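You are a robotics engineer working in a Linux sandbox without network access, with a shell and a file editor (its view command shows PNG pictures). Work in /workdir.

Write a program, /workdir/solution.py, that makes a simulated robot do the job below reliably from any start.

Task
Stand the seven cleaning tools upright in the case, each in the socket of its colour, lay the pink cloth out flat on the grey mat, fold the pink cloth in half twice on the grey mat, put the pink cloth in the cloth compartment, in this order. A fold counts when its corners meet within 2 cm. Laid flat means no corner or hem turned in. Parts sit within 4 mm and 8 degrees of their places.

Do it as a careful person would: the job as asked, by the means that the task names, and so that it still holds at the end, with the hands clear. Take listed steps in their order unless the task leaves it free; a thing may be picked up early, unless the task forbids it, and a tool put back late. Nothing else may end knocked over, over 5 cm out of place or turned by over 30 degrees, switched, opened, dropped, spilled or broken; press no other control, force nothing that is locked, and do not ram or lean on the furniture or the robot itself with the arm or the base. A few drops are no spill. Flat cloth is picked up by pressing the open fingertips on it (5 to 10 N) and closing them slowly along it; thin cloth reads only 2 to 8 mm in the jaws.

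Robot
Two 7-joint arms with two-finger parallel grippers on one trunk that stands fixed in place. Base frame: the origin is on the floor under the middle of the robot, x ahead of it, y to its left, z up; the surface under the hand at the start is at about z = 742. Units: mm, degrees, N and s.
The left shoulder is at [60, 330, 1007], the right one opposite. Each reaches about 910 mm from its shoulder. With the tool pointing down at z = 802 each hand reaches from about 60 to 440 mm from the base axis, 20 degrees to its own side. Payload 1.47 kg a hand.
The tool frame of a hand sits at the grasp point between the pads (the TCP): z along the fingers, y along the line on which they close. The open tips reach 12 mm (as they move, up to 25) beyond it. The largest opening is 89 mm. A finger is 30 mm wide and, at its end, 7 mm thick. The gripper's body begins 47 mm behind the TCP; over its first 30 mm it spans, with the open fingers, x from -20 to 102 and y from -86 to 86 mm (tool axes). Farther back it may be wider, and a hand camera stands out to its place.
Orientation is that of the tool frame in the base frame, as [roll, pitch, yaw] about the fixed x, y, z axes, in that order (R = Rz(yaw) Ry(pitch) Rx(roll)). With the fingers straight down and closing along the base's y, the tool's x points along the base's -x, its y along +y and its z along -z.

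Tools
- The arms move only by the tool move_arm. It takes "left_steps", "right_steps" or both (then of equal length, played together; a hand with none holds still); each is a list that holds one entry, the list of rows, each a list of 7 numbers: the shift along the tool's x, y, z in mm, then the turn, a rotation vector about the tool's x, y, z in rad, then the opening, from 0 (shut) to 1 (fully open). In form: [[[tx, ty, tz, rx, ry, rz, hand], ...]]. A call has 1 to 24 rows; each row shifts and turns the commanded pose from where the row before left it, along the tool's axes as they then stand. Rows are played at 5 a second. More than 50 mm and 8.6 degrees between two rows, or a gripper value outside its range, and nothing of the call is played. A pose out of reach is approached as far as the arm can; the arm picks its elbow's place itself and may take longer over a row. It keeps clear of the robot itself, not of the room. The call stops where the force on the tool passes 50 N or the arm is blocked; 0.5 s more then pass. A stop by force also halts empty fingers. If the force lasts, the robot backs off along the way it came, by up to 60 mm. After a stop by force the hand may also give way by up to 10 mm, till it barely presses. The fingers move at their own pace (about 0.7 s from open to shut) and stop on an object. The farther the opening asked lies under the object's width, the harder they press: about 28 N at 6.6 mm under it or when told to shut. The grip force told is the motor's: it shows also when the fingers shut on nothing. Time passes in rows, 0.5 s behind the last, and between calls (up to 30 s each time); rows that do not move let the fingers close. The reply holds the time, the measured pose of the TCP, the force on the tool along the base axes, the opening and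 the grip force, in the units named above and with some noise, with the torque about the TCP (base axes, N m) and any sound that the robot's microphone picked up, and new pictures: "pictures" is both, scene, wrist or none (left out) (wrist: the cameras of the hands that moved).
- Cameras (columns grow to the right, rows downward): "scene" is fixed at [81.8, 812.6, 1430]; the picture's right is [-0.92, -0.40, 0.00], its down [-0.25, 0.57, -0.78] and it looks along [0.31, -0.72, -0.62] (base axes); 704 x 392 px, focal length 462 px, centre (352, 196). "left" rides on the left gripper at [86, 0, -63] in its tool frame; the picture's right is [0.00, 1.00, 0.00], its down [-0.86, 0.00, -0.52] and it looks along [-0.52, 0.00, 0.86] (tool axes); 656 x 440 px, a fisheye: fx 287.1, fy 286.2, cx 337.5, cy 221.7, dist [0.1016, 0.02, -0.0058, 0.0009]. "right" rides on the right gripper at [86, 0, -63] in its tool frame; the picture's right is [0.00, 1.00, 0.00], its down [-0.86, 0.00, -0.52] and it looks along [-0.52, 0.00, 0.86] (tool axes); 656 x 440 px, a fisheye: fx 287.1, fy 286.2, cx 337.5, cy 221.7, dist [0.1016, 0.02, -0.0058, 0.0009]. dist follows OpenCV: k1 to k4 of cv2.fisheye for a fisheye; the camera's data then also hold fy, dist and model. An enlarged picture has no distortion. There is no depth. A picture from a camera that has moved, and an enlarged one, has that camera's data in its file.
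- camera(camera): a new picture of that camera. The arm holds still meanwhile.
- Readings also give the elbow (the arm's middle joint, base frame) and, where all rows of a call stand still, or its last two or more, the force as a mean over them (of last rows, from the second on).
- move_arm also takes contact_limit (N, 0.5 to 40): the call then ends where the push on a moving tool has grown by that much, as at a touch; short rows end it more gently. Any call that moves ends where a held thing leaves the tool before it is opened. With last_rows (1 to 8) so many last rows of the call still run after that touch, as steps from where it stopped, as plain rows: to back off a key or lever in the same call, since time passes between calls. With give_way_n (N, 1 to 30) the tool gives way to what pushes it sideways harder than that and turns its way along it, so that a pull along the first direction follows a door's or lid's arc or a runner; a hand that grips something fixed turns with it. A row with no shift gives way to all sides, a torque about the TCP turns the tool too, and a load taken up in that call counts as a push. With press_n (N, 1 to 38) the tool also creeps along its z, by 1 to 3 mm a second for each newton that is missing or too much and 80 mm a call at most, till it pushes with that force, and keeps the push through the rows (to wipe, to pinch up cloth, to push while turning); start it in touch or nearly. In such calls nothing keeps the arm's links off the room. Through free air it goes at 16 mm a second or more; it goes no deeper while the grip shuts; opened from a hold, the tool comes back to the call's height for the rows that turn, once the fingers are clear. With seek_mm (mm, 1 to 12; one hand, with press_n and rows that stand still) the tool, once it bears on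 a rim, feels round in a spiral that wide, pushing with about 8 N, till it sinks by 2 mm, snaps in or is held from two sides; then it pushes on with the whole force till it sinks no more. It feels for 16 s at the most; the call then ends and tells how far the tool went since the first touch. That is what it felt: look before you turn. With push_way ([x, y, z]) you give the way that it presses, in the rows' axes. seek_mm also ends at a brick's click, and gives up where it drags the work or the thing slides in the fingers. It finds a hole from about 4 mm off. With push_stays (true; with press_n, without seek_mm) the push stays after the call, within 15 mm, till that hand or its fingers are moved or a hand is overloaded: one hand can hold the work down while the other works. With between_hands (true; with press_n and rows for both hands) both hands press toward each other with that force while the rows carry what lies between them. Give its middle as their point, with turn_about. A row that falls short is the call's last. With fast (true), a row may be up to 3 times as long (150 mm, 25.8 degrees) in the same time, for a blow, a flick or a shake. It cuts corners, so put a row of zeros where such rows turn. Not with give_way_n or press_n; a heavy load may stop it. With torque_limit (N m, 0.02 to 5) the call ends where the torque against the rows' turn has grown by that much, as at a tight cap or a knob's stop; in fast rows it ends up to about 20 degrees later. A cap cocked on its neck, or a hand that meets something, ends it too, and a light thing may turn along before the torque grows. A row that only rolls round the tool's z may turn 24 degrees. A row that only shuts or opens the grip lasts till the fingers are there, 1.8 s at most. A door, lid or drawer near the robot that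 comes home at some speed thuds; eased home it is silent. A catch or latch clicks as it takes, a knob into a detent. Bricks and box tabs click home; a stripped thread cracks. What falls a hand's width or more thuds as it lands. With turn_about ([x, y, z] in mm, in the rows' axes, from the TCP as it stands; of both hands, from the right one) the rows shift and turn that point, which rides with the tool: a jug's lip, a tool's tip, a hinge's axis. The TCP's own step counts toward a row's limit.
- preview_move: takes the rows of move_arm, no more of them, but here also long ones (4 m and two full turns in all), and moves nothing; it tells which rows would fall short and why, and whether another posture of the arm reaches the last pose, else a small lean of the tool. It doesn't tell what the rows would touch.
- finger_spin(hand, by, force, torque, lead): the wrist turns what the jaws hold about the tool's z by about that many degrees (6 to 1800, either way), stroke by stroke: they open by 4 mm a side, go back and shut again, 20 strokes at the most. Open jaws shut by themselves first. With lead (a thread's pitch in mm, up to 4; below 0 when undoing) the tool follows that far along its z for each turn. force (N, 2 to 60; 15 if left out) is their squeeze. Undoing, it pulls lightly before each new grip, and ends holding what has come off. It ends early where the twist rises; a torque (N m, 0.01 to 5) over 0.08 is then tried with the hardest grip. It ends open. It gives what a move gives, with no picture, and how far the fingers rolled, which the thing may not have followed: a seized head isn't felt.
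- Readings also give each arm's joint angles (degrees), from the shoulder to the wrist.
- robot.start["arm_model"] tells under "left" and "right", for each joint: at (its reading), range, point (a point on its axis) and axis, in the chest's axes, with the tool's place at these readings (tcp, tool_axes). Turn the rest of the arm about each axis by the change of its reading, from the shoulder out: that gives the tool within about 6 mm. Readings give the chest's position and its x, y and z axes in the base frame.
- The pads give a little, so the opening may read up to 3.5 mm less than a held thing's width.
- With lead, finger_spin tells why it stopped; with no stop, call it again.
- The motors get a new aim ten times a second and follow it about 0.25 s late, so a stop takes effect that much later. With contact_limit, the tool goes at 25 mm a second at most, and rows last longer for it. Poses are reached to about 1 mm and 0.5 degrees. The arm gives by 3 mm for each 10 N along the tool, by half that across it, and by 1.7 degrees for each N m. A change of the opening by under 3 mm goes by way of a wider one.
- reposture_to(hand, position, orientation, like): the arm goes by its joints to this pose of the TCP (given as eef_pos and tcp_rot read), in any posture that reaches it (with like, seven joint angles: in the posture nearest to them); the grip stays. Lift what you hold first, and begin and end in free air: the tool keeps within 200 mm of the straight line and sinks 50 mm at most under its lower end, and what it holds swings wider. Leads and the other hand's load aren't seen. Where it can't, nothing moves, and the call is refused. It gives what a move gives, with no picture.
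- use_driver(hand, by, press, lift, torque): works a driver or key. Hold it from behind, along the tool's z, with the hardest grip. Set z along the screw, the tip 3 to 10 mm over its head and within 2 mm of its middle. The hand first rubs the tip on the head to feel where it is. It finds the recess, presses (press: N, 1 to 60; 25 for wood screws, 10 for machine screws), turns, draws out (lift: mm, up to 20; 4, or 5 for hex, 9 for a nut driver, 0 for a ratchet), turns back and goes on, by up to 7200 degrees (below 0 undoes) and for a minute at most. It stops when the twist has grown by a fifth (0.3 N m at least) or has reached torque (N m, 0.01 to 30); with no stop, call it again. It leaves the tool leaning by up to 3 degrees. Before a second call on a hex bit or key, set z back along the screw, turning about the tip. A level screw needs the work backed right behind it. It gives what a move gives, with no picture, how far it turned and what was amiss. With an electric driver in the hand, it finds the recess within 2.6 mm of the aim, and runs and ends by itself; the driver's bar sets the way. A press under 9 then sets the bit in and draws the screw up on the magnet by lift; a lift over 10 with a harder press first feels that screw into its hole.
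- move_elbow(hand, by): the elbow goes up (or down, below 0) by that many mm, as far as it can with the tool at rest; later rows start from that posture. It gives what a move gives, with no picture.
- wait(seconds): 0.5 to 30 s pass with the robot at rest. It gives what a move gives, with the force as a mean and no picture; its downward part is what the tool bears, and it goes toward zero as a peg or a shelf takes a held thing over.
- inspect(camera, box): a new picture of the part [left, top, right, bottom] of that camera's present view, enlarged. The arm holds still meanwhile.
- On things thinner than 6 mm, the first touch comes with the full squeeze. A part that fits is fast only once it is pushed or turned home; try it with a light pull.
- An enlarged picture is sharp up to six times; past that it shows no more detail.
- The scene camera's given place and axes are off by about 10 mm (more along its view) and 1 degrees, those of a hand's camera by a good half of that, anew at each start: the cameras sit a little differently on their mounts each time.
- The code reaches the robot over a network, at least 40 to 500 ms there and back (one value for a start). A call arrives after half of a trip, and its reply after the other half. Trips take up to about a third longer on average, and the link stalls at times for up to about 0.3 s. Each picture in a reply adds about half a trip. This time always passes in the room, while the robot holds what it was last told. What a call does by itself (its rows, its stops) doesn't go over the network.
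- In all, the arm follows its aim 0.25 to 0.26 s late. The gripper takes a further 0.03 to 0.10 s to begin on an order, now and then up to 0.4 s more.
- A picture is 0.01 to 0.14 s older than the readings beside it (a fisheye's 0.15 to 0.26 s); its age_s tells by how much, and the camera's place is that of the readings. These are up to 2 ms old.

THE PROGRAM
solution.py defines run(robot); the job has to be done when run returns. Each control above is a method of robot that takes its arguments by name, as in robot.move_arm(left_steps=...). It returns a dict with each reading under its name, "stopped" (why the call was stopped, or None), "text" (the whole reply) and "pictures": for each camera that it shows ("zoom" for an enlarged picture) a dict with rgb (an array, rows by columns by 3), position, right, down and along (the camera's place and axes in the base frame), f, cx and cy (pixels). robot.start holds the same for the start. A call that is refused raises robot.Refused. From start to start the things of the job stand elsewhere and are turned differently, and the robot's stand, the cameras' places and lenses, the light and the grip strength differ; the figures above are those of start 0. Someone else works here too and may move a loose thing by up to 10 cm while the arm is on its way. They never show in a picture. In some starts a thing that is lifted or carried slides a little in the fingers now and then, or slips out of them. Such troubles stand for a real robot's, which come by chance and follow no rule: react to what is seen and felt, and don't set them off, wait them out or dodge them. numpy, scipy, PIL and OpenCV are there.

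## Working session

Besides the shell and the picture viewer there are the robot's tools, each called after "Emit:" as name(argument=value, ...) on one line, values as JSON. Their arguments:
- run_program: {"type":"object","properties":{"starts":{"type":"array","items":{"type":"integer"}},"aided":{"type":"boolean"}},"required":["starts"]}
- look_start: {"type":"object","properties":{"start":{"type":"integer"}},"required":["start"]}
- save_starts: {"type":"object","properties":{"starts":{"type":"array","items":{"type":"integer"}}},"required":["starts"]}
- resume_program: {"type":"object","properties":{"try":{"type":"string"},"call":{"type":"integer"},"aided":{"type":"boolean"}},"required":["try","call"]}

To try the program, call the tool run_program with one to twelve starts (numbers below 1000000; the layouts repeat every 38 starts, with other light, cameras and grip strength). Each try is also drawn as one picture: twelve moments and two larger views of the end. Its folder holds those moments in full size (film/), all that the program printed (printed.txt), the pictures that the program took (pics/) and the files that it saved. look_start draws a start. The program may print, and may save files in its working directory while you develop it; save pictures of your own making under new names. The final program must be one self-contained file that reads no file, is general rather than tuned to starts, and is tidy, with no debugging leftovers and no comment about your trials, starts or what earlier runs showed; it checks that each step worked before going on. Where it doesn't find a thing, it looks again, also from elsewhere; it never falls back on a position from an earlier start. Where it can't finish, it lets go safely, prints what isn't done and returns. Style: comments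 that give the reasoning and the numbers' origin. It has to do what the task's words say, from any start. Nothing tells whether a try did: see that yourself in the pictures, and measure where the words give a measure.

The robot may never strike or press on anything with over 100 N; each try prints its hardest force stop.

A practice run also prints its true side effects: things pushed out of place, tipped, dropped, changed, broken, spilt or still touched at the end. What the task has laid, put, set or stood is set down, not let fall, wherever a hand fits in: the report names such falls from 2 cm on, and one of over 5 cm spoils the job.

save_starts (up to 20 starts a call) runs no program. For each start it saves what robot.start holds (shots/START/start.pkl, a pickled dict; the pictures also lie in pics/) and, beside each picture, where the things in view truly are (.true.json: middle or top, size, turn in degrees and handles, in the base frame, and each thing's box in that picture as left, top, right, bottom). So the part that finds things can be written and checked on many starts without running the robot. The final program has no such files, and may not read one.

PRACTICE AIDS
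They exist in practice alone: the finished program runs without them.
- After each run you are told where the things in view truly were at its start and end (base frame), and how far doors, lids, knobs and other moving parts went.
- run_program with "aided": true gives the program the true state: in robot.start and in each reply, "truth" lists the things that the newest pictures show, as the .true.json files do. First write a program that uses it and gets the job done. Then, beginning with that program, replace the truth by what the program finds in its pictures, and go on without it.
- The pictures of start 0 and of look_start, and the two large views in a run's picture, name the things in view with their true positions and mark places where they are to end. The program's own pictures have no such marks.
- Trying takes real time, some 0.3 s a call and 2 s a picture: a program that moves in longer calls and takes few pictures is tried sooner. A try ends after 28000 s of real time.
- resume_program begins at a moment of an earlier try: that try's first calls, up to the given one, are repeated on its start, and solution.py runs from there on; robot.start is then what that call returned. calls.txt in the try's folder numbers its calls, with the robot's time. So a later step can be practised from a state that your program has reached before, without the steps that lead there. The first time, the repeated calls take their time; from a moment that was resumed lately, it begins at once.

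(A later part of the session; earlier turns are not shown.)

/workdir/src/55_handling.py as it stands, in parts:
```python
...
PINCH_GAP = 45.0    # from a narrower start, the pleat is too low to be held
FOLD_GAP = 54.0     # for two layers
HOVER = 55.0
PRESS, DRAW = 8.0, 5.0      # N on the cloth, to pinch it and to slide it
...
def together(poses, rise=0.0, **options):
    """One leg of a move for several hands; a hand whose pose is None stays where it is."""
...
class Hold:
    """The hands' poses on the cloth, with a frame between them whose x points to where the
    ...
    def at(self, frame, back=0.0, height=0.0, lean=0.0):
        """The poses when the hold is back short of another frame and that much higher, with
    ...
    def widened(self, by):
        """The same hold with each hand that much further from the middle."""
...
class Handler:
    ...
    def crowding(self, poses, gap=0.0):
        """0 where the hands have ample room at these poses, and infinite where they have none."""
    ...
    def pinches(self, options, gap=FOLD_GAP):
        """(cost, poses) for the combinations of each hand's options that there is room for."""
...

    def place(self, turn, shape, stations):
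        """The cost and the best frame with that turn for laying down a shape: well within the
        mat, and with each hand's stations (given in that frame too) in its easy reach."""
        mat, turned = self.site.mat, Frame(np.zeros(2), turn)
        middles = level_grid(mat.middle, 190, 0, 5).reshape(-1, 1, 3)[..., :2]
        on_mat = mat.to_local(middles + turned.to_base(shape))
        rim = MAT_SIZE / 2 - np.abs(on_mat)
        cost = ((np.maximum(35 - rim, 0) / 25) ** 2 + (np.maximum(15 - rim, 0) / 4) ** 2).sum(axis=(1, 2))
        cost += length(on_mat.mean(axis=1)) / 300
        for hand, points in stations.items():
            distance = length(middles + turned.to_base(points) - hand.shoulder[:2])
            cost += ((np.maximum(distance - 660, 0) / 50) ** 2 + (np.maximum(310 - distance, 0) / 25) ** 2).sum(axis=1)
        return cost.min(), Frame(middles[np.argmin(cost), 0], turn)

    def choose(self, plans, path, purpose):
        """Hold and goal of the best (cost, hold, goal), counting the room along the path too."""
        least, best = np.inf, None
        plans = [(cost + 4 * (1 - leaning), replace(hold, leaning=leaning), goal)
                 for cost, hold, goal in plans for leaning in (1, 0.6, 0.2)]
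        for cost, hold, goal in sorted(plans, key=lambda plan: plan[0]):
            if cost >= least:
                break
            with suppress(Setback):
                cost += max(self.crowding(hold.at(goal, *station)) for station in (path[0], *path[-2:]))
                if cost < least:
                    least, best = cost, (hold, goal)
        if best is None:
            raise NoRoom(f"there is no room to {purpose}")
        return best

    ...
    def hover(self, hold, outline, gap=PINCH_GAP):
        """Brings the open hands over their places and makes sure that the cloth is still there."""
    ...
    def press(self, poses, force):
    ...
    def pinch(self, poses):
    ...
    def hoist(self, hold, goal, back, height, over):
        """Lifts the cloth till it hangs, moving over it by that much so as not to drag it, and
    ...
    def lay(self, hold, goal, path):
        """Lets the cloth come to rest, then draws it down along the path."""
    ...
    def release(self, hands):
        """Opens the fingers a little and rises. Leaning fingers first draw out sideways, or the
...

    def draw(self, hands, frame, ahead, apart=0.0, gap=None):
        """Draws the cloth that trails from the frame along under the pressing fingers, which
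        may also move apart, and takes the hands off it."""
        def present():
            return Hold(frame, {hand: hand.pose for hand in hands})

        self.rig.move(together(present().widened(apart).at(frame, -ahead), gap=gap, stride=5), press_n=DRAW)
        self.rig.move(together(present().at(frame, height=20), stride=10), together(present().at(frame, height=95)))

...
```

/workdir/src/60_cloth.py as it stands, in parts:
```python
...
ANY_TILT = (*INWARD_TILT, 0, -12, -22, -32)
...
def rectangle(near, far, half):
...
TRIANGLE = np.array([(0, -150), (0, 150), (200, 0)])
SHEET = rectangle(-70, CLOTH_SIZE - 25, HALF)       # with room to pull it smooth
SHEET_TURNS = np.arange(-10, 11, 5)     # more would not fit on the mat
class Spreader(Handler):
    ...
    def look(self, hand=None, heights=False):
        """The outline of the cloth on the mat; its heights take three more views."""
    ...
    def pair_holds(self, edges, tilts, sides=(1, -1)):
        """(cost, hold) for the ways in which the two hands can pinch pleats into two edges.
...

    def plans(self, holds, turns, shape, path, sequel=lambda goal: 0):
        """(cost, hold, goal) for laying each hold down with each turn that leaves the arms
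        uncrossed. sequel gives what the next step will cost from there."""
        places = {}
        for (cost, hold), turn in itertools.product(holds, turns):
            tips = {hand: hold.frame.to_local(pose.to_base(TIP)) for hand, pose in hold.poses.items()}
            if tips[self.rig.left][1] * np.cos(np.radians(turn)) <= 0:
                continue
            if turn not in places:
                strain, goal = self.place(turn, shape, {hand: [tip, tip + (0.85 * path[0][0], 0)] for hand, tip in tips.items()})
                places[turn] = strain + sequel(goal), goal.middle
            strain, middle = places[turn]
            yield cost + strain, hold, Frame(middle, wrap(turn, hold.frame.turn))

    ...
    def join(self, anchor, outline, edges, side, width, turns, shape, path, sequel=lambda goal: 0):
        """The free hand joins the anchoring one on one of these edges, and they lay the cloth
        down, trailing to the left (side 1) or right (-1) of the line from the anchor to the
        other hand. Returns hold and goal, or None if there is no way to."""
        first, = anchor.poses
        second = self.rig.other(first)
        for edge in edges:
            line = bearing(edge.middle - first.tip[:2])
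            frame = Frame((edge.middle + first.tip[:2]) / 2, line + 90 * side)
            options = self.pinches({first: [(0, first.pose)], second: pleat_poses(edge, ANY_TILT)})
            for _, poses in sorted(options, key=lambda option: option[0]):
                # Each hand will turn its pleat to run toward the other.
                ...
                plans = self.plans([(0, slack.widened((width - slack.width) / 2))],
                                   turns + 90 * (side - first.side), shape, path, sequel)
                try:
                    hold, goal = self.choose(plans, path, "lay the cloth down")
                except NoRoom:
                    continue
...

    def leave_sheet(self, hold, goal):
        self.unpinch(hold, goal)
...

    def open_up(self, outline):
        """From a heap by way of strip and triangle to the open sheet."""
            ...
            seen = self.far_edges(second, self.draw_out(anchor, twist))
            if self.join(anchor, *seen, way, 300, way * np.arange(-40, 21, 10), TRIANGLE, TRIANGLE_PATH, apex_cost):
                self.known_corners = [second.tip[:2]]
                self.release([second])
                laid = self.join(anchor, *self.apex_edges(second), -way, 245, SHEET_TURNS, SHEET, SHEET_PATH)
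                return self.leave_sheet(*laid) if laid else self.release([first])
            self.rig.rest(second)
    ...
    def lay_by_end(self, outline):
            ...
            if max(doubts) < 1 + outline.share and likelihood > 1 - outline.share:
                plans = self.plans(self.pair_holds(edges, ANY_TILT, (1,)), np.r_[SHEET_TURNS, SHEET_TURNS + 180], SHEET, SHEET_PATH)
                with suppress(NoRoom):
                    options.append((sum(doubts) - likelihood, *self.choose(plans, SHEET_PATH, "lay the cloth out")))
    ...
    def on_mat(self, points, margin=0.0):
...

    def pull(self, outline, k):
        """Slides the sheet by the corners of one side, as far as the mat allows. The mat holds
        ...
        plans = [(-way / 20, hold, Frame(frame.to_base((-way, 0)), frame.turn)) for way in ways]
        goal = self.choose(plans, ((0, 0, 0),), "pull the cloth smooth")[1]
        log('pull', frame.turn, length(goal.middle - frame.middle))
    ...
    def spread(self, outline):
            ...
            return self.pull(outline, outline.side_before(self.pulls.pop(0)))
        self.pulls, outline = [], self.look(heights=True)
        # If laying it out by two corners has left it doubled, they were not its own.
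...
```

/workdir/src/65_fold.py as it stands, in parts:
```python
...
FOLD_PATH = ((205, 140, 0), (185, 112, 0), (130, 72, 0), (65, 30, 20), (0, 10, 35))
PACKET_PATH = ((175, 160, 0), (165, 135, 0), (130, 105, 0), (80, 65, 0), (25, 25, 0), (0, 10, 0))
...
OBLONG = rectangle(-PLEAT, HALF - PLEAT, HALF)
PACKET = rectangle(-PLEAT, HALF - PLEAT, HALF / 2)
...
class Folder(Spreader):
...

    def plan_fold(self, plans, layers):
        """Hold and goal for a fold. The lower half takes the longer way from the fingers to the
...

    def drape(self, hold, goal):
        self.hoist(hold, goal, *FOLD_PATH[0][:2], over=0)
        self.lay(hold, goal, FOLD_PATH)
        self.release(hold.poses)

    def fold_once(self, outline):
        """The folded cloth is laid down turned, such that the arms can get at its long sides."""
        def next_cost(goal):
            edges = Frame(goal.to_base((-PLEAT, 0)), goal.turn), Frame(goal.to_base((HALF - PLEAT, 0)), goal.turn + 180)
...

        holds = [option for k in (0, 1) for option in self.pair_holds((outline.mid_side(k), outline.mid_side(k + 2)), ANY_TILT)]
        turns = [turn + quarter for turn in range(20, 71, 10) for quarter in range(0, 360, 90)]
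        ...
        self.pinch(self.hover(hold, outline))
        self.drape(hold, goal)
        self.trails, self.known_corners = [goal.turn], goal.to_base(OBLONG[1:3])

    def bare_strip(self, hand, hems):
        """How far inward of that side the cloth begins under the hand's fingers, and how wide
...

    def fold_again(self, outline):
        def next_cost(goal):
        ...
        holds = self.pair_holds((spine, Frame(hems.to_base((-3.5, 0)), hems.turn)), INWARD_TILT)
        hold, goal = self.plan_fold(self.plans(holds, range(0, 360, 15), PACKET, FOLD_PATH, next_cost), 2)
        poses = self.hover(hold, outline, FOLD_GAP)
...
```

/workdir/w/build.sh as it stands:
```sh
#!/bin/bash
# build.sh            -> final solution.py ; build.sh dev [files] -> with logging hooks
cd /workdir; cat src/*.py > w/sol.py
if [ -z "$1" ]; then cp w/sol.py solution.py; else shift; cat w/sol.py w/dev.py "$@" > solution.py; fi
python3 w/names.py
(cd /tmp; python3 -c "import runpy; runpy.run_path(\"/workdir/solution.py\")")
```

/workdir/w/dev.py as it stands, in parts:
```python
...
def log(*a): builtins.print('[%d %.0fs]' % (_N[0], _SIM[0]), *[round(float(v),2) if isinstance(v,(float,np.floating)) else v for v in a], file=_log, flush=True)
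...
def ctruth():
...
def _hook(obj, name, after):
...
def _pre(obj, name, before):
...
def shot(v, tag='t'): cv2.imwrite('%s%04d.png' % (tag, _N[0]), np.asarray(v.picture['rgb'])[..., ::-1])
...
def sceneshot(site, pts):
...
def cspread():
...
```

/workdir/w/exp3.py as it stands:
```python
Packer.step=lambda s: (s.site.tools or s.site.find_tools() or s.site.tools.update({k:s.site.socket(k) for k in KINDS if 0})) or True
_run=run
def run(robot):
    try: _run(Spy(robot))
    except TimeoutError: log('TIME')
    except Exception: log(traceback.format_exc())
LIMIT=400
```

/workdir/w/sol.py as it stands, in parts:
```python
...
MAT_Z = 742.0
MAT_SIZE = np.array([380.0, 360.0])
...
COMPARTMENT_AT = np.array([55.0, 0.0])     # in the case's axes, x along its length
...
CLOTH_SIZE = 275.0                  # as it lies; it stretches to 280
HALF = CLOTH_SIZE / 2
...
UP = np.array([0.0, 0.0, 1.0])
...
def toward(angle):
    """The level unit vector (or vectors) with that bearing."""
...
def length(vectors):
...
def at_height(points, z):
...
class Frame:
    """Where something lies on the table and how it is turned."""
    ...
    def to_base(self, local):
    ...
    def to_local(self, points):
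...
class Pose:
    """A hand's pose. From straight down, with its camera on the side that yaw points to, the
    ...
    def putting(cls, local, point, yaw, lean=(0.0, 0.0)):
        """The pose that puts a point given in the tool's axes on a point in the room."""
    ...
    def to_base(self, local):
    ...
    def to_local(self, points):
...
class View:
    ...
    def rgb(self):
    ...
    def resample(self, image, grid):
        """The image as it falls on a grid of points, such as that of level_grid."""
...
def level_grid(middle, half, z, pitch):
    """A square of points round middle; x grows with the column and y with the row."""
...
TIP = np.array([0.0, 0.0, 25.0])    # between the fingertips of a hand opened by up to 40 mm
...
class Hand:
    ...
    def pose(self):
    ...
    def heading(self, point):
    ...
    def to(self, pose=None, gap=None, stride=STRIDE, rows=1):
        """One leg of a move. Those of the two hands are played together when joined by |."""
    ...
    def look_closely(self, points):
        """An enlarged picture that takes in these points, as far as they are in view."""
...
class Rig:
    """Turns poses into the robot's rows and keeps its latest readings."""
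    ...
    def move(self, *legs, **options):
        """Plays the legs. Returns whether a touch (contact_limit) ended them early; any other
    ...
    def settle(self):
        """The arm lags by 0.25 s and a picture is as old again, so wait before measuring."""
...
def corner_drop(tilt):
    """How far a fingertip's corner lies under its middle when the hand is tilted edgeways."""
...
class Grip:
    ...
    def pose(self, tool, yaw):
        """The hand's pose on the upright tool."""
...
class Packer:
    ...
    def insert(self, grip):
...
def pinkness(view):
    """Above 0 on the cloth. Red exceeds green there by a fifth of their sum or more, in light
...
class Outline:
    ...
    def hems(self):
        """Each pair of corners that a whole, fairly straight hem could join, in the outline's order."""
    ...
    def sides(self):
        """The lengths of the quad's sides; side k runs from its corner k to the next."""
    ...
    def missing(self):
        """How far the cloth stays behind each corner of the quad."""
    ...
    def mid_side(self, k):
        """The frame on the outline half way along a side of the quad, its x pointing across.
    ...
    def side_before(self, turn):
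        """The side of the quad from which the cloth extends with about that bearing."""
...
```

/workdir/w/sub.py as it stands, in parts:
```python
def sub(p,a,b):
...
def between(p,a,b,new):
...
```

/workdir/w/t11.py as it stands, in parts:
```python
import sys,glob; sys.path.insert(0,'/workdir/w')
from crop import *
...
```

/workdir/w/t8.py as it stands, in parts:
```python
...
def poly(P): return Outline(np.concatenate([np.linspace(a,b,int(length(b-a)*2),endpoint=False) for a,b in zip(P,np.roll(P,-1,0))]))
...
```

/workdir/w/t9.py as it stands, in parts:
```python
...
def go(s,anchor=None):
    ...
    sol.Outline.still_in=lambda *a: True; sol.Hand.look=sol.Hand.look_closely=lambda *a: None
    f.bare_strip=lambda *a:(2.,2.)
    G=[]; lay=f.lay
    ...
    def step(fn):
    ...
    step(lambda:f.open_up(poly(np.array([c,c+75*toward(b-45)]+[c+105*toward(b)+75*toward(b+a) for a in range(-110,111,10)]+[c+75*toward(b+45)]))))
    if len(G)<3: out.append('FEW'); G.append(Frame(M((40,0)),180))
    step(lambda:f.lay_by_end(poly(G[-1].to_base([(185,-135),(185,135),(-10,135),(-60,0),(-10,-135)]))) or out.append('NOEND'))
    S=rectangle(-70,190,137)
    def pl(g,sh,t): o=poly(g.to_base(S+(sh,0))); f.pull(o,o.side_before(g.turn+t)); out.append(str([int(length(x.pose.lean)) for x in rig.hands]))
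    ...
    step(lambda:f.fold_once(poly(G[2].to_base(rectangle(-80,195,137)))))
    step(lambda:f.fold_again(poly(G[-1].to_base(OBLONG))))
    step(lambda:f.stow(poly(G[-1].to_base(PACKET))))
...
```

```bash
cd /workdir && cat > /tmp/e.py <<'EOF'
import sys; sys.path.insert(0,'/workdir/w')
from sub import *
H='src/55_handling.py'; C='src/60_cloth.py'; F='src/65_fold.py'
sub(H,"FOLD_GAP = 54.0     # for two layers","FOLD_GAP = 58.0     # a taller pleat comes more evenly from both sides")
between(H,"    def place(self","        for hand, points in stations",'''    def place(self, turn, shape, stations, shift=(0, 0)):
        """The cost and the best frame with that turn for laying down a shape: on the mat, still
        well within it after a shift, and with each hand's stations in its easy reach. All of
        these are given in that frame."""
        mat, turned = self.site.mat, Frame(np.zeros(2), turn)
        middles = level_grid(mat.middle, 190, 0, 5).reshape(-1, 1, 3)[..., :2]
        laid, shifted = (mat.to_local(middles + turned.to_base(points)) for points in (shape, np.add(shape, shift)))
        cost = ((np.maximum(np.abs(laid) + 15 - MAT_SIZE / 2, 0) / 4) ** 2
                + (np.maximum(np.abs(shifted) + 35 - MAT_SIZE / 2, 0) / 25) ** 2).sum(axis=(1, 2))
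        cost += length(shifted.mean(axis=1)) / 300
''')
between(H,"    def draw(self",None,'''    def draw(self, hands, frame, ahead, apart):
        """Draws the cloth that trails from the frame along under the pressing fingers, which
        also move apart, and takes the hands off it."""
        def present():
            return Hold(frame, {hand: hand.pose for hand in hands})

        self.rig.move(together(present().widened(apart).at(frame, -ahead), stride=6), press_n=DRAW)
        self.rig.move(together(present().at(frame, height=20), stride=10), together(present().at(frame, height=95)))


''')
sub(C,"SHEET = rectangle(-70, CLOTH_SIZE - 25, HALF)       # with room to pull it smooth","SHEET = rectangle(-20, CLOTH_SIZE - 60, HALF)")
sub(C,"def plans(self, holds, turns, shape, path, sequel=lambda goal: 0):","def plans(self, holds, turns, shape, path, sequel=lambda goal: 0, shift=(0, 0)):")
sub(C,"""                strain, goal = self.place(turn, shape, {hand: [tip, tip + (0.85 * path[0][0], 0)] for hand, tip in tips.items()})
""","""                stations = {hand: [tip, tip + (0.85 * path[0][0], 0)] for hand, tip in tips.items()}
                strain, goal = self.place(turn, shape, stations, shift)
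""")
sub(C,"shape, path, sequel=lambda goal: 0):\n        \"\"\"The free","shape, path, **wishes):\n        \"\"\"The free")
sub(C,"shape, path, sequel)\n                try:","shape, path, **wishes)\n                try:")
between(C,"    def leave_sheet","    def open_up",'''    def leave_sheet(self, hold, goal, side=1):
        """The sheet is least tidy where it was held, most so on the left (side 1) or the right of
        the way it trails. So it is first pulled away from there."""
        self.release(hold.poses)
        turn = 90 * round(goal.turn / 90)
        self.pulls, self.known_corners = [turn + 90 * side * k for k in range(2, 8)], []

''')
sub(C,"TRIANGLE_PATH, apex_cost):","TRIANGLE_PATH, sequel=apex_cost):")
sub(C,"""245, SHEET_TURNS, SHEET, SHEET_PATH)
                return self.leave_sheet(*laid) if""","""245, SHEET_TURNS, SHEET, SHEET_PATH, shift=(100, 40 * way))
                return self.leave_sheet(*laid, -way) if""")
sub(C,"""np.r_[SHEET_TURNS, SHEET_TURNS + 180], SHEET, SHEET_PATH)""","""np.r_[SHEET_TURNS, SHEET_TURNS + 180],
                                   SHEET, SHEET_PATH, shift=(100, 0))""")
between(C,"    def pull(self","        self.pulls, outline = [], self.look",'''    def pull(self, outline, turn):
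        """Slides the sheet so that it trails with that bearing, by the leading corners or else
        by the middle between them. The mat holds the rest back, which takes out ridges and
        unrolls a hem that is tucked under."""
        k = outline.side_before(turn)
        frame = Frame(outline.mid_side(k).middle, turn)
        inward, along = frame.to_local(outline.points).T
        # A short side may have a corner tucked under, where pressing would leave a crease.
        lacking = CLOTH_SIZE - outline.sides[k]
        aside = max(outline.sides[k] / 2 - 25 - max(1.5 * lacking, 0), 75)

        def touches(hand, station):
            point = at_height(frame.to_base((inward[np.abs(along - station) < 15].min() + 24, station)), MAT_Z)
            for outward, yaw in itertools.product((0, 15, -15, 28, -28, 42), (turn, turn + 180)):
                lean = 10 * toward(turn) + outward * toward(hand.heading(point))
                yield abs(outward) / 40, Pose.putting(TIP, point + corner_drop(length(lean)) * UP, yaw, lean)

        left, right = self.rig.hands
        room = MAT_SIZE / 2 @ np.abs(toward(turn)) - frame.to_local(self.site.mat.middle)[0] + inward.min() - 20
        longest = np.clip(room, 60 if outline.share < 0.95 else 10, 110)
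        plans = [(cost - 3 * len(poses) - way / 20, Hold(frame, poses), Frame(frame.to_base((-way, 0)), turn))
                 for stations in ({left: aside, right: -aside}, {left: -aside, right: aside}, {left: 0}, {right: 0})
                 for cost, poses in self.pinches({hand: touches(hand, at) for hand, at in stations.items()}, PINCH_GAP)
                 for way in np.arange(longest, 9, -15)]
        hold, goal = self.choose(plans, ((0, 0, 0),), "pull the cloth smooth", PINCH_GAP)
        log('pull', turn, length(goal.middle - frame.middle), aside, [(h.name, int(length(p.lean))) for h, p in hold.poses.items()])
        self.press(self.hover(hold, outline), DRAW)
        self.draw(hold.poses, frame, length(goal.middle - frame.middle), np.clip(lacking / 2 + 5, 3, 10))

    def is_flat(self, outline):
        """A hem turned in takes 20 mm off two sides, and a corner turned in leaves 15 missing.
        While many pulls are still to come, even low ridges are not put up with."""
        log('flat?', outline.share, outline.sides, outline.missing)
        leeway = 1 - len(self.pulls) / 12
        return (outline.share > 0.95 and np.all(np.abs(outline.sides - CLOTH_SIZE) < 15 * leeway)
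                and outline.missing.max() < 10 * leeway and self.on_mat(outline.points))

    def spread(self, outline):
        """Takes the cloth one step nearer to lying flat."""
        if self.pulls and outline.share > 0.7:
            return self.pull(outline, self.pulls.pop(0))
''')
sub(H,"def choose(self, plans, path, purpose):","def choose(self, plans, path, purpose, gap=0.0):")
sub(H,"self.crowding(hold.at(goal, *station)) for","self.crowding(hold.at(goal, *station), gap) for")
between(F,"    def plan_fold","    def fold_once",'''    def drape(self, hold, goal):
        hold = hold.widened(-2)
        log('fold', hold.frame.turn, goal.turn, [length(p.lean) for p in hold.poses.values()])
        self.hoist(hold, goal, *FOLD_PATH[0][:2], over=0)
        self.lay(hold, goal, FOLD_PATH)
        self.release(hold.poses)

''')
between(F,"        holds = [option for k in (0, 1)","        self.drape(hold, goal)\n        self.trails, self.known",'''        holds = [(cost + np.cos(np.radians(hold.frame.turn)), hold) for k in (0, 1)
                 for cost, hold in self.pair_holds((outline.mid_side(k), outline.mid_side(k + 2)), ANY_TILT)]
        turns = [turn + quarter for turn in range(20, 71, 10) for quarter in range(0, 360, 90)]
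        hold, goal = self.choose(self.plans(holds, turns, OBLONG, FOLD_PATH, next_cost), FOLD_PATH, "fold the cloth")
        self.pinch(self.hover(hold, outline, FOLD_GAP))
''')
between(F,"    def bare_strip","    def fold_again",'''    def outer_hem(self, hand, hems):
        """How far inward of that side the cloth begins under each of the hand's fingers. The
        shadow beside it has a pink cast too, but is much darker."""
        inward, along = np.arange(-15, 55, 0.25), FOLD_GAP / 2 + np.arange(8)
        grid = at_height(hems.to_base(np.stack(np.meshgrid(inward, np.r_[-along, along]), axis=-1)), MAT_Z + 1)
        self.rig.settle()
        view = hand.look_closely(grid)
        light = view.resample(view.rgb.sum(axis=2), grid) * (view.resample(pinkness(view), grid) > 0)
        lit = light > np.maximum(0.75 * maximum_filter1d(light, 24), 0.6 * np.median(light[:, -80:], axis=1)[:, None])
        return np.median(inward[np.argmax(lit, axis=1)].reshape(2, -1), axis=1)

    def bare_lower_hem(self, hand, pose, hems):
        """Fingers take along only the layer that they touch, so they have to stand on the lower
        one. Draws the upper one back, which bares the lower by as much as the cloth's edge
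        stays behind, and returns the pose on that edge."""
        rig, inward = self.rig, at_height(toward(hems.turn), 0)
        edge, bare = self.outer_hem(hand, hems), np.zeros(2)
        for _ in range(3):
            way = 11 - 1.2 * bare.min()
            self.press({hand: pose + (edge.max() + 24) * inward}, DRAW)
            rig.move(hand.to(hand.pose + (way + 1) * inward, stride=3), press_n=DRAW)
            rig.move(hand.to(hand.pose + 20 * UP, stride=10), hand.to(pose + HOVER * UP))
            before, edge = edge, self.outer_hem(hand, hems)
            bare += np.maximum(way - (edge - before), 0)
            log('bare', before, edge, bare)
            if bare.min() >= 5:
                break
        return pose + edge.max() * inward

''')
sub(F,"self.plan_fold(self.plans(holds, range(0, 360, 15), PACKET, FOLD_PATH, next_cost), 2)","self.choose(self.plans(holds, range(0, 360, 15), PACKET, FOLD_PATH, next_cost), FOLD_PATH, \"fold the cloth\")")
EOF
python3 /tmp/e.py
cat > w/hooks.py <<'EOF'
def keep(v,h,tag='p',**k):
    pickle.dump(dict(pic={k: x for k, x in v.picture.items() if k != 'rgb'}, png=cv2.imencode('.png', v.picture['rgb'])[1], position=v.position, axes=v.axes, white=v.white, tip=h.tip, yaw=h.pose.yaw, truth=ctruth(), **k), open(tag+'%04d.pkl' % _N[0], 'wb')); shot(v,tag)
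_LAST=[None]; _HOLD=[None]
_hook(Hand,'look',lambda v,h:_LAST.__setitem__(0,v)); _hook(Hand,'look_closely',lambda v,h,p:_LAST.__setitem__(0,v))
_hook(Folder,'outer_hem',lambda r,s,h,f:(keep(_LAST[0],h,'e',frame=(f.middle,f.turn)),log('edge',f.to_local(ctruth()).round().astype(int).tolist())))
def rel(site,name,goal,hands=None):
    if hands:
        T=np.array([h.tip for h in hands]); sceneshot(site, np.r_[T+[100,100,30],T-[100,100,-30],at_height(T+[100,100,0],742),at_height(T-[100,100,0],742)])
    else: site.rig.robot.camera(camera='scene')
    C=ctruth(); log(name,'max',max(cspread()[0],default=0),np.c_[goal.to_local(C),C[:,2]-742].round().astype(int).tolist(),'top',TRUTH['pink cloth']['top_z']-742)
_pre(Handler,'lay',lambda s,hold,g,path:path in (FOLD_PATH,PACKET_PATH) and rel(s.site,'hang',g,list(hold.poses)))
_hook(Folder,'drape',lambda r,s,hold,g:rel(s.site,'FOLDED',g))
_hook(Folder,'is_stowed',lambda r,s:log('STOWED',r,cspread(),(s.site.case.to_local(ctruth())-COMPARTMENT_AT).round().tolist()))
def _hov(s,hold,o,gap=0):
    _HOLD[0]=hold if gap==FOLD_GAP else None
    if _HOLD[0]: log('before',np.c_[hold.frame.to_local(ctruth()),ctruth()[:,2]-742].round().astype(int).tolist())
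_pre(Handler,'hover',_hov)
_move=Rig.move
def _move2(rig,*legs,**o):
    r=_move(rig,*legs,**o)
    if _HOLD[0] and o.get('press_n')==PRESS and len(legs)==2:
        rig.robot.camera(camera='scene'); F=_HOLD[0].frame
        log('gathered',F.to_local(ctruth())[:,0].round().astype(int),[F.to_local(h.tip) for h in rig.hands])
    return r
Rig.move=_move2
def _lifted(s,hold,g):
    if s.trails:
        s.rig.settle()
        for h in hold.poses: keep(h.look(),h,'t')
_pre(Folder,'drape',_lifted)
def tipshot(h): pass
def _limit(s,*a):
    if _SIM[0]>LIMIT: raise TimeoutError
_pre(Folder,'spread',_limit); _pre(Folder,'draw_out',_limit)
LIMIT=9999
EOF
python3 - <<'EOF'
import sys; sys.path.insert(0,'/workdir/w')
from sub import *
sub('w/t9.py',"f.bare_strip=lambda *a:(2.,2.)","f.outer_hem=lambda *a:np.zeros(2)")
between('w/t9.py',"    S=rectangle","    step(lambda:f.fold_again","""    P=[G[2].to_base(rectangle(-30,225,133))]; draw=f.draw
    def draw2(h,fr,a,b): draw(h,fr,a,b); P.append(P[-1]-a*toward(fr.turn))
    f.draw=draw2
    for t_ in pulls[:4]: step(lambda:f.pull(poly(P[-1]),t_))
    step(lambda:f.fold_once(poly(P[min(2,len(P)-1)])))
""")
sub('w/t9.py',"    if len(G)<3:","    pulls=list(f.pulls)\n    if len(G)<3:")
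EOF
w/build.sh dev w/hooks.py w/exp3.py; cd w; python3 t9.py 7 4 0 11 12 16
```

```text
Traceback (most recent call last):
  File "/workdir/w/t9.py", line 34, in <module>
    for s in map(int,sys.argv[1:]): go(s)
                                    ~~^^^
  File "/workdir/w/t9.py", line 29, in go
    for t_ in pulls[:4]: step(lambda:f.pull(poly(P[-1]),t_))
                         ~~~~^^^^^^^^^^^^^^^^^^^^^^^^^^^^^^^
  File "/workdir/w/t9.py", line 19, in step
    try: fn()
         ~~^^
  File "/workdir/w/t9.py", line 29, in <lambda>
    for t_ in pulls[:4]: step(lambda:f.pull(poly(P[-1]),t_))
                                     ~~~~~~^^^^^^^^^^^^^^^^
  File "/workdir/w/sol.py", line 1876, in pull
    log('pull', turn, length(goal.middle - frame.middle), aside, [(h.name, int(length(p.lean))) for h, p in hold.poses.items()])
    ~~~^^^^^^^^^^^^^^^^^^^^^^^^^^^^^^^^^^^^^^^^^^^^^^^^^^^^^^^^^^^^^^^^^^^^^^^^^^^^^^^^^^^^^^^^^^^^^^^^^^^^^^^^^^^^^^^^^^^^^^^^^
  File "/workdir/w/t9.py", line 5, in <lambda>
    sol.log=lambda *a: out.append(' '.join('%.0f'%v if isinstance(v,float) else str(np.round(v).astype(int)) if isinstance(v,(list,np.ndarray)) else str(v) for v in a)) if a[0][:4] in ('fold','stow','anch','pull') else None
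                                  ~~~~~~~~^^^^^^^^^^^^^^^^^^^^^^^^^^^^^^^^^^^^^^^^^^^^^^^^^^^^^^^^^^^^^^^^^^^^^^^^^^^^^^^^^^^^^^^^^^^^^^^^^^^^^^^^^^^^^^^^^^^^^^^^^^^^^
  File "/workdir/w/t9.py", line 5, in <genexpr>
    sol.log=lambda *a: out.append(' '.join('%.0f'%v if isinstance(v,float) else str(np.round(v).astype(int)) if isinstance(v,(list,np.ndarray)) else str(v) for v in a)) if a[0][:4] in ('fold','stow','anch','pull') else None
                                                                                    ~~~~~~~~^^^
TypeError: ufunc 'rint' not supported for the input types, and the inputs could not be safely coerced to any supported types according to the casting rule ''safe''
```

```bash
cd /workdir && sed -i "s/\[(h.name, int(length(p.lean))) for h, p in hold.poses.items()\]/[h.side * int(length(p.lean)) for h, p in hold.poses.items()]/" src/60_cloth.py; w/build.sh dev w/hooks.py w/exp3.py; cd w; python3 t9.py 7 4 0 11 12 16
```

```text
7 [ 560. -155.] anchor right 1 [607 -22] @[105 -140]/130 [12] clr182 @[65 0]/-180 [27, 24] clr118 @[-155 -25]/0 [19, 19] | @[145 25]/-175 [19, 19] | pull -180 85 94 [9 -10] | pull -270 60 75 [-10] | pull -360 70 94 [10 -10] | pull -450 110 75 [10] | fold 180 240 [12 12] @[25 45]/-120 [20, 36] | fold -210 -180 [12 20] @[20 25]/-180 [31, 40] | stow 180 -184 [0] @[104 341]/176 [0] | sim 337 cpu 5
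4 [610. -55.] anchor right 1 [670 78] @[70 -175]/120 [22] clr84 @[65 0]/-170 [16, 26] clr126 @[-155 -25]/0 [19, 19] | @[145 10]/-180 [19, 19] | pull -180 85 94 [7 -10] | pull -270 60 75 [-10] | pull -360 70 95 [10 -10] | pull -450 110 75 [10] | fold 180 240 [12 12] @[15 25]/-120 [13, 37] | fold -210 -180 [12 20] @[30 10]/-180 [28, 34] | stow 180 -46 [0] @[113 431]/-46 [0] | sim 338 cpu 5
0 [ 410. -155.] anchor right 1 [415 -146] @[120 -190]/120 [12] clr181 @[175  0]/-180 [19, 19] clr98 @[-120 -25]/5 [19, 19] | @[155 15]/-180 [19, 19] | pull -180 60 94 [10 -10] | pull -270 60 75 [-10] | pull -360 69 95 [10 -5] | pull -450 93 75 [10] | fold 185 250 [12 12] @[20 50]/-110 [37, 28] | fold -200 -195 [12 20] @[80 10]/165 [31, 40] | stow 165 -88 [0] @[183 386]/-88 [0] | sim 337 cpu 4
11 [610.  45.] anchor right 1 [593 138] @[75 -190]/120 [0] clr162 @[65 0]/170 [26, 18] clr113 @[-155 -25]/0 [19, 19] | @[145 -10]/-180 [19, 19] | pull -180 100 94 [10 -10] | pull -270 60 75 [-10] | pull -360 85 94 [10 -10] | pull -450 110 75 [-10] | fold 180 120 [12 12] @[15 -25]/120 [37, 12] | fold 210 180 [20 12] @[35 -10]/-180 [34, 28] | stow 180 -186 [0] @[185 323]/174 [5] | sim 326 cpu 5
12 [ 510. -155.] anchor right 1 [516 -37] @[85 -175]/120 [11] clr181 @[110  0]/-180 [27, 24] clr118 @[-155 -25]/0 [19, 19] | @[155 10]/-180 [19, 19] | pull -180 100 95 [10 -10] | pull -270 60 75 [-10] | pull -360 85 94 [10 -10] | pull -450 110 75 [10 -13] | fold 180 240 [12 12] @[25 45]/-120 [26, 37] | fold -210 -180 [12 20] @[50 0]/-180 [32, 40] | stow 180 -201 [0] @[130 282]/159 [0] | sim 345 cpu 5
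16 [ 660. -255.] anchor right 1 [644 -234] @[-190 -155]/60 [12] clr106 @[-190 -155]/60 [12] clr124 @[-190 -155]/60 [11] clr106 SETBACK the second hand found no place on the cloth | @[125 25]/-170 [19, 31] | fold 240 160 [12 12] @[-10 -10]/160 [24, 28] | fold 70 45 [28 20] @[-110  20]/45 [44, 40] | stow 45 191 [10] @[88 428]/-169 [9] | sim 260 cpu 9
```

```bash
cd /workdir && cat > /tmp/e.py <<'EOF'
import sys; sys.path.insert(0,'/workdir/w')
from sub import *
H='src/55_handling.py'; C='src/60_cloth.py'; F='src/65_fold.py'
sub(C,"[turn + 90 * side * k for","[turn - 90 * side * k for")
sub(H,"def choose(self, plans, path, purpose, gap=0.0):","def choose(self, plans, path, purpose):")
sub(H,"self.crowding(hold.at(goal, *station), gap) for","self.crowding(hold.at(goal, *station)) for")
sub(C,"stations.items()}, PINCH_GAP)","stations.items()}, gaps[len(stations)])")
sub(C,"\"pull the cloth smooth\", PINCH_GAP)","\"pull the cloth smooth\")")
sub(C,"        left, right = self.rig.hands\n        room","        (left, right), gaps = self.rig.hands, {1: 70, 2: 0}\n        room")
sub(C,"self.press(self.hover(hold, outline), DRAW)","self.press(self.hover(hold, outline, gaps[len(hold.poses)]), DRAW)")
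sub(C,"max(1.5 * lacking, 0), 75)","max(1.5 * lacking, 0), 80)")
EOF
python3 /tmp/e.py; sed -i 's/^LIMIT=400/LIMIT=440/' w/exp3.py; w/build.sh dev w/hooks.py w/exp3.py; cd w; python3 t9.py 7 4 0 11 | cut -d'|' -f3-8
```

```text
 pull 180 100 94 [9 -10] | pull 270 60 80 [10] | pull 360 85 94 [10 -10] | pull 450 62 80 [20 -16] | fold 180 240 [12 12] @[25 45]/-120 [20, 37] | fold -210 -180 [12 20] @[20 25]/-180 [31, 40] 
 pull 180 100 94 [7 -10] | pull 270 60 80 [10] | pull 360 85 94 [10 -10] | pull 450 62 80 [21 -10] | fold 180 240 [12 12] @[15 25]/-120 [13, 36] | fold -210 -180 [12 20] @[30 10]/-180 [28, 34] 
 pull 180 60 94 [10 -10] | pull 270 60 80 [10 -11] | pull 360 69 94 [10 -6] | pull 450 60 80 [19 -15] | fold 185 250 [12 12] @[20 50]/-110 [36, 28] | fold -200 -195 [12 20] @[80 10]/165 [31, 40] 
 pull 180 100 94 [10 -10] | pull 270 60 80 [10] | pull 360 85 95 [10 -10] | pull 450 62 80 [10] | fold 180 120 [12 12] @[15 -25]/120 [37, 12] | fold 210 180 [20 12] @[35 -10]/-180 [34, 28] 
```

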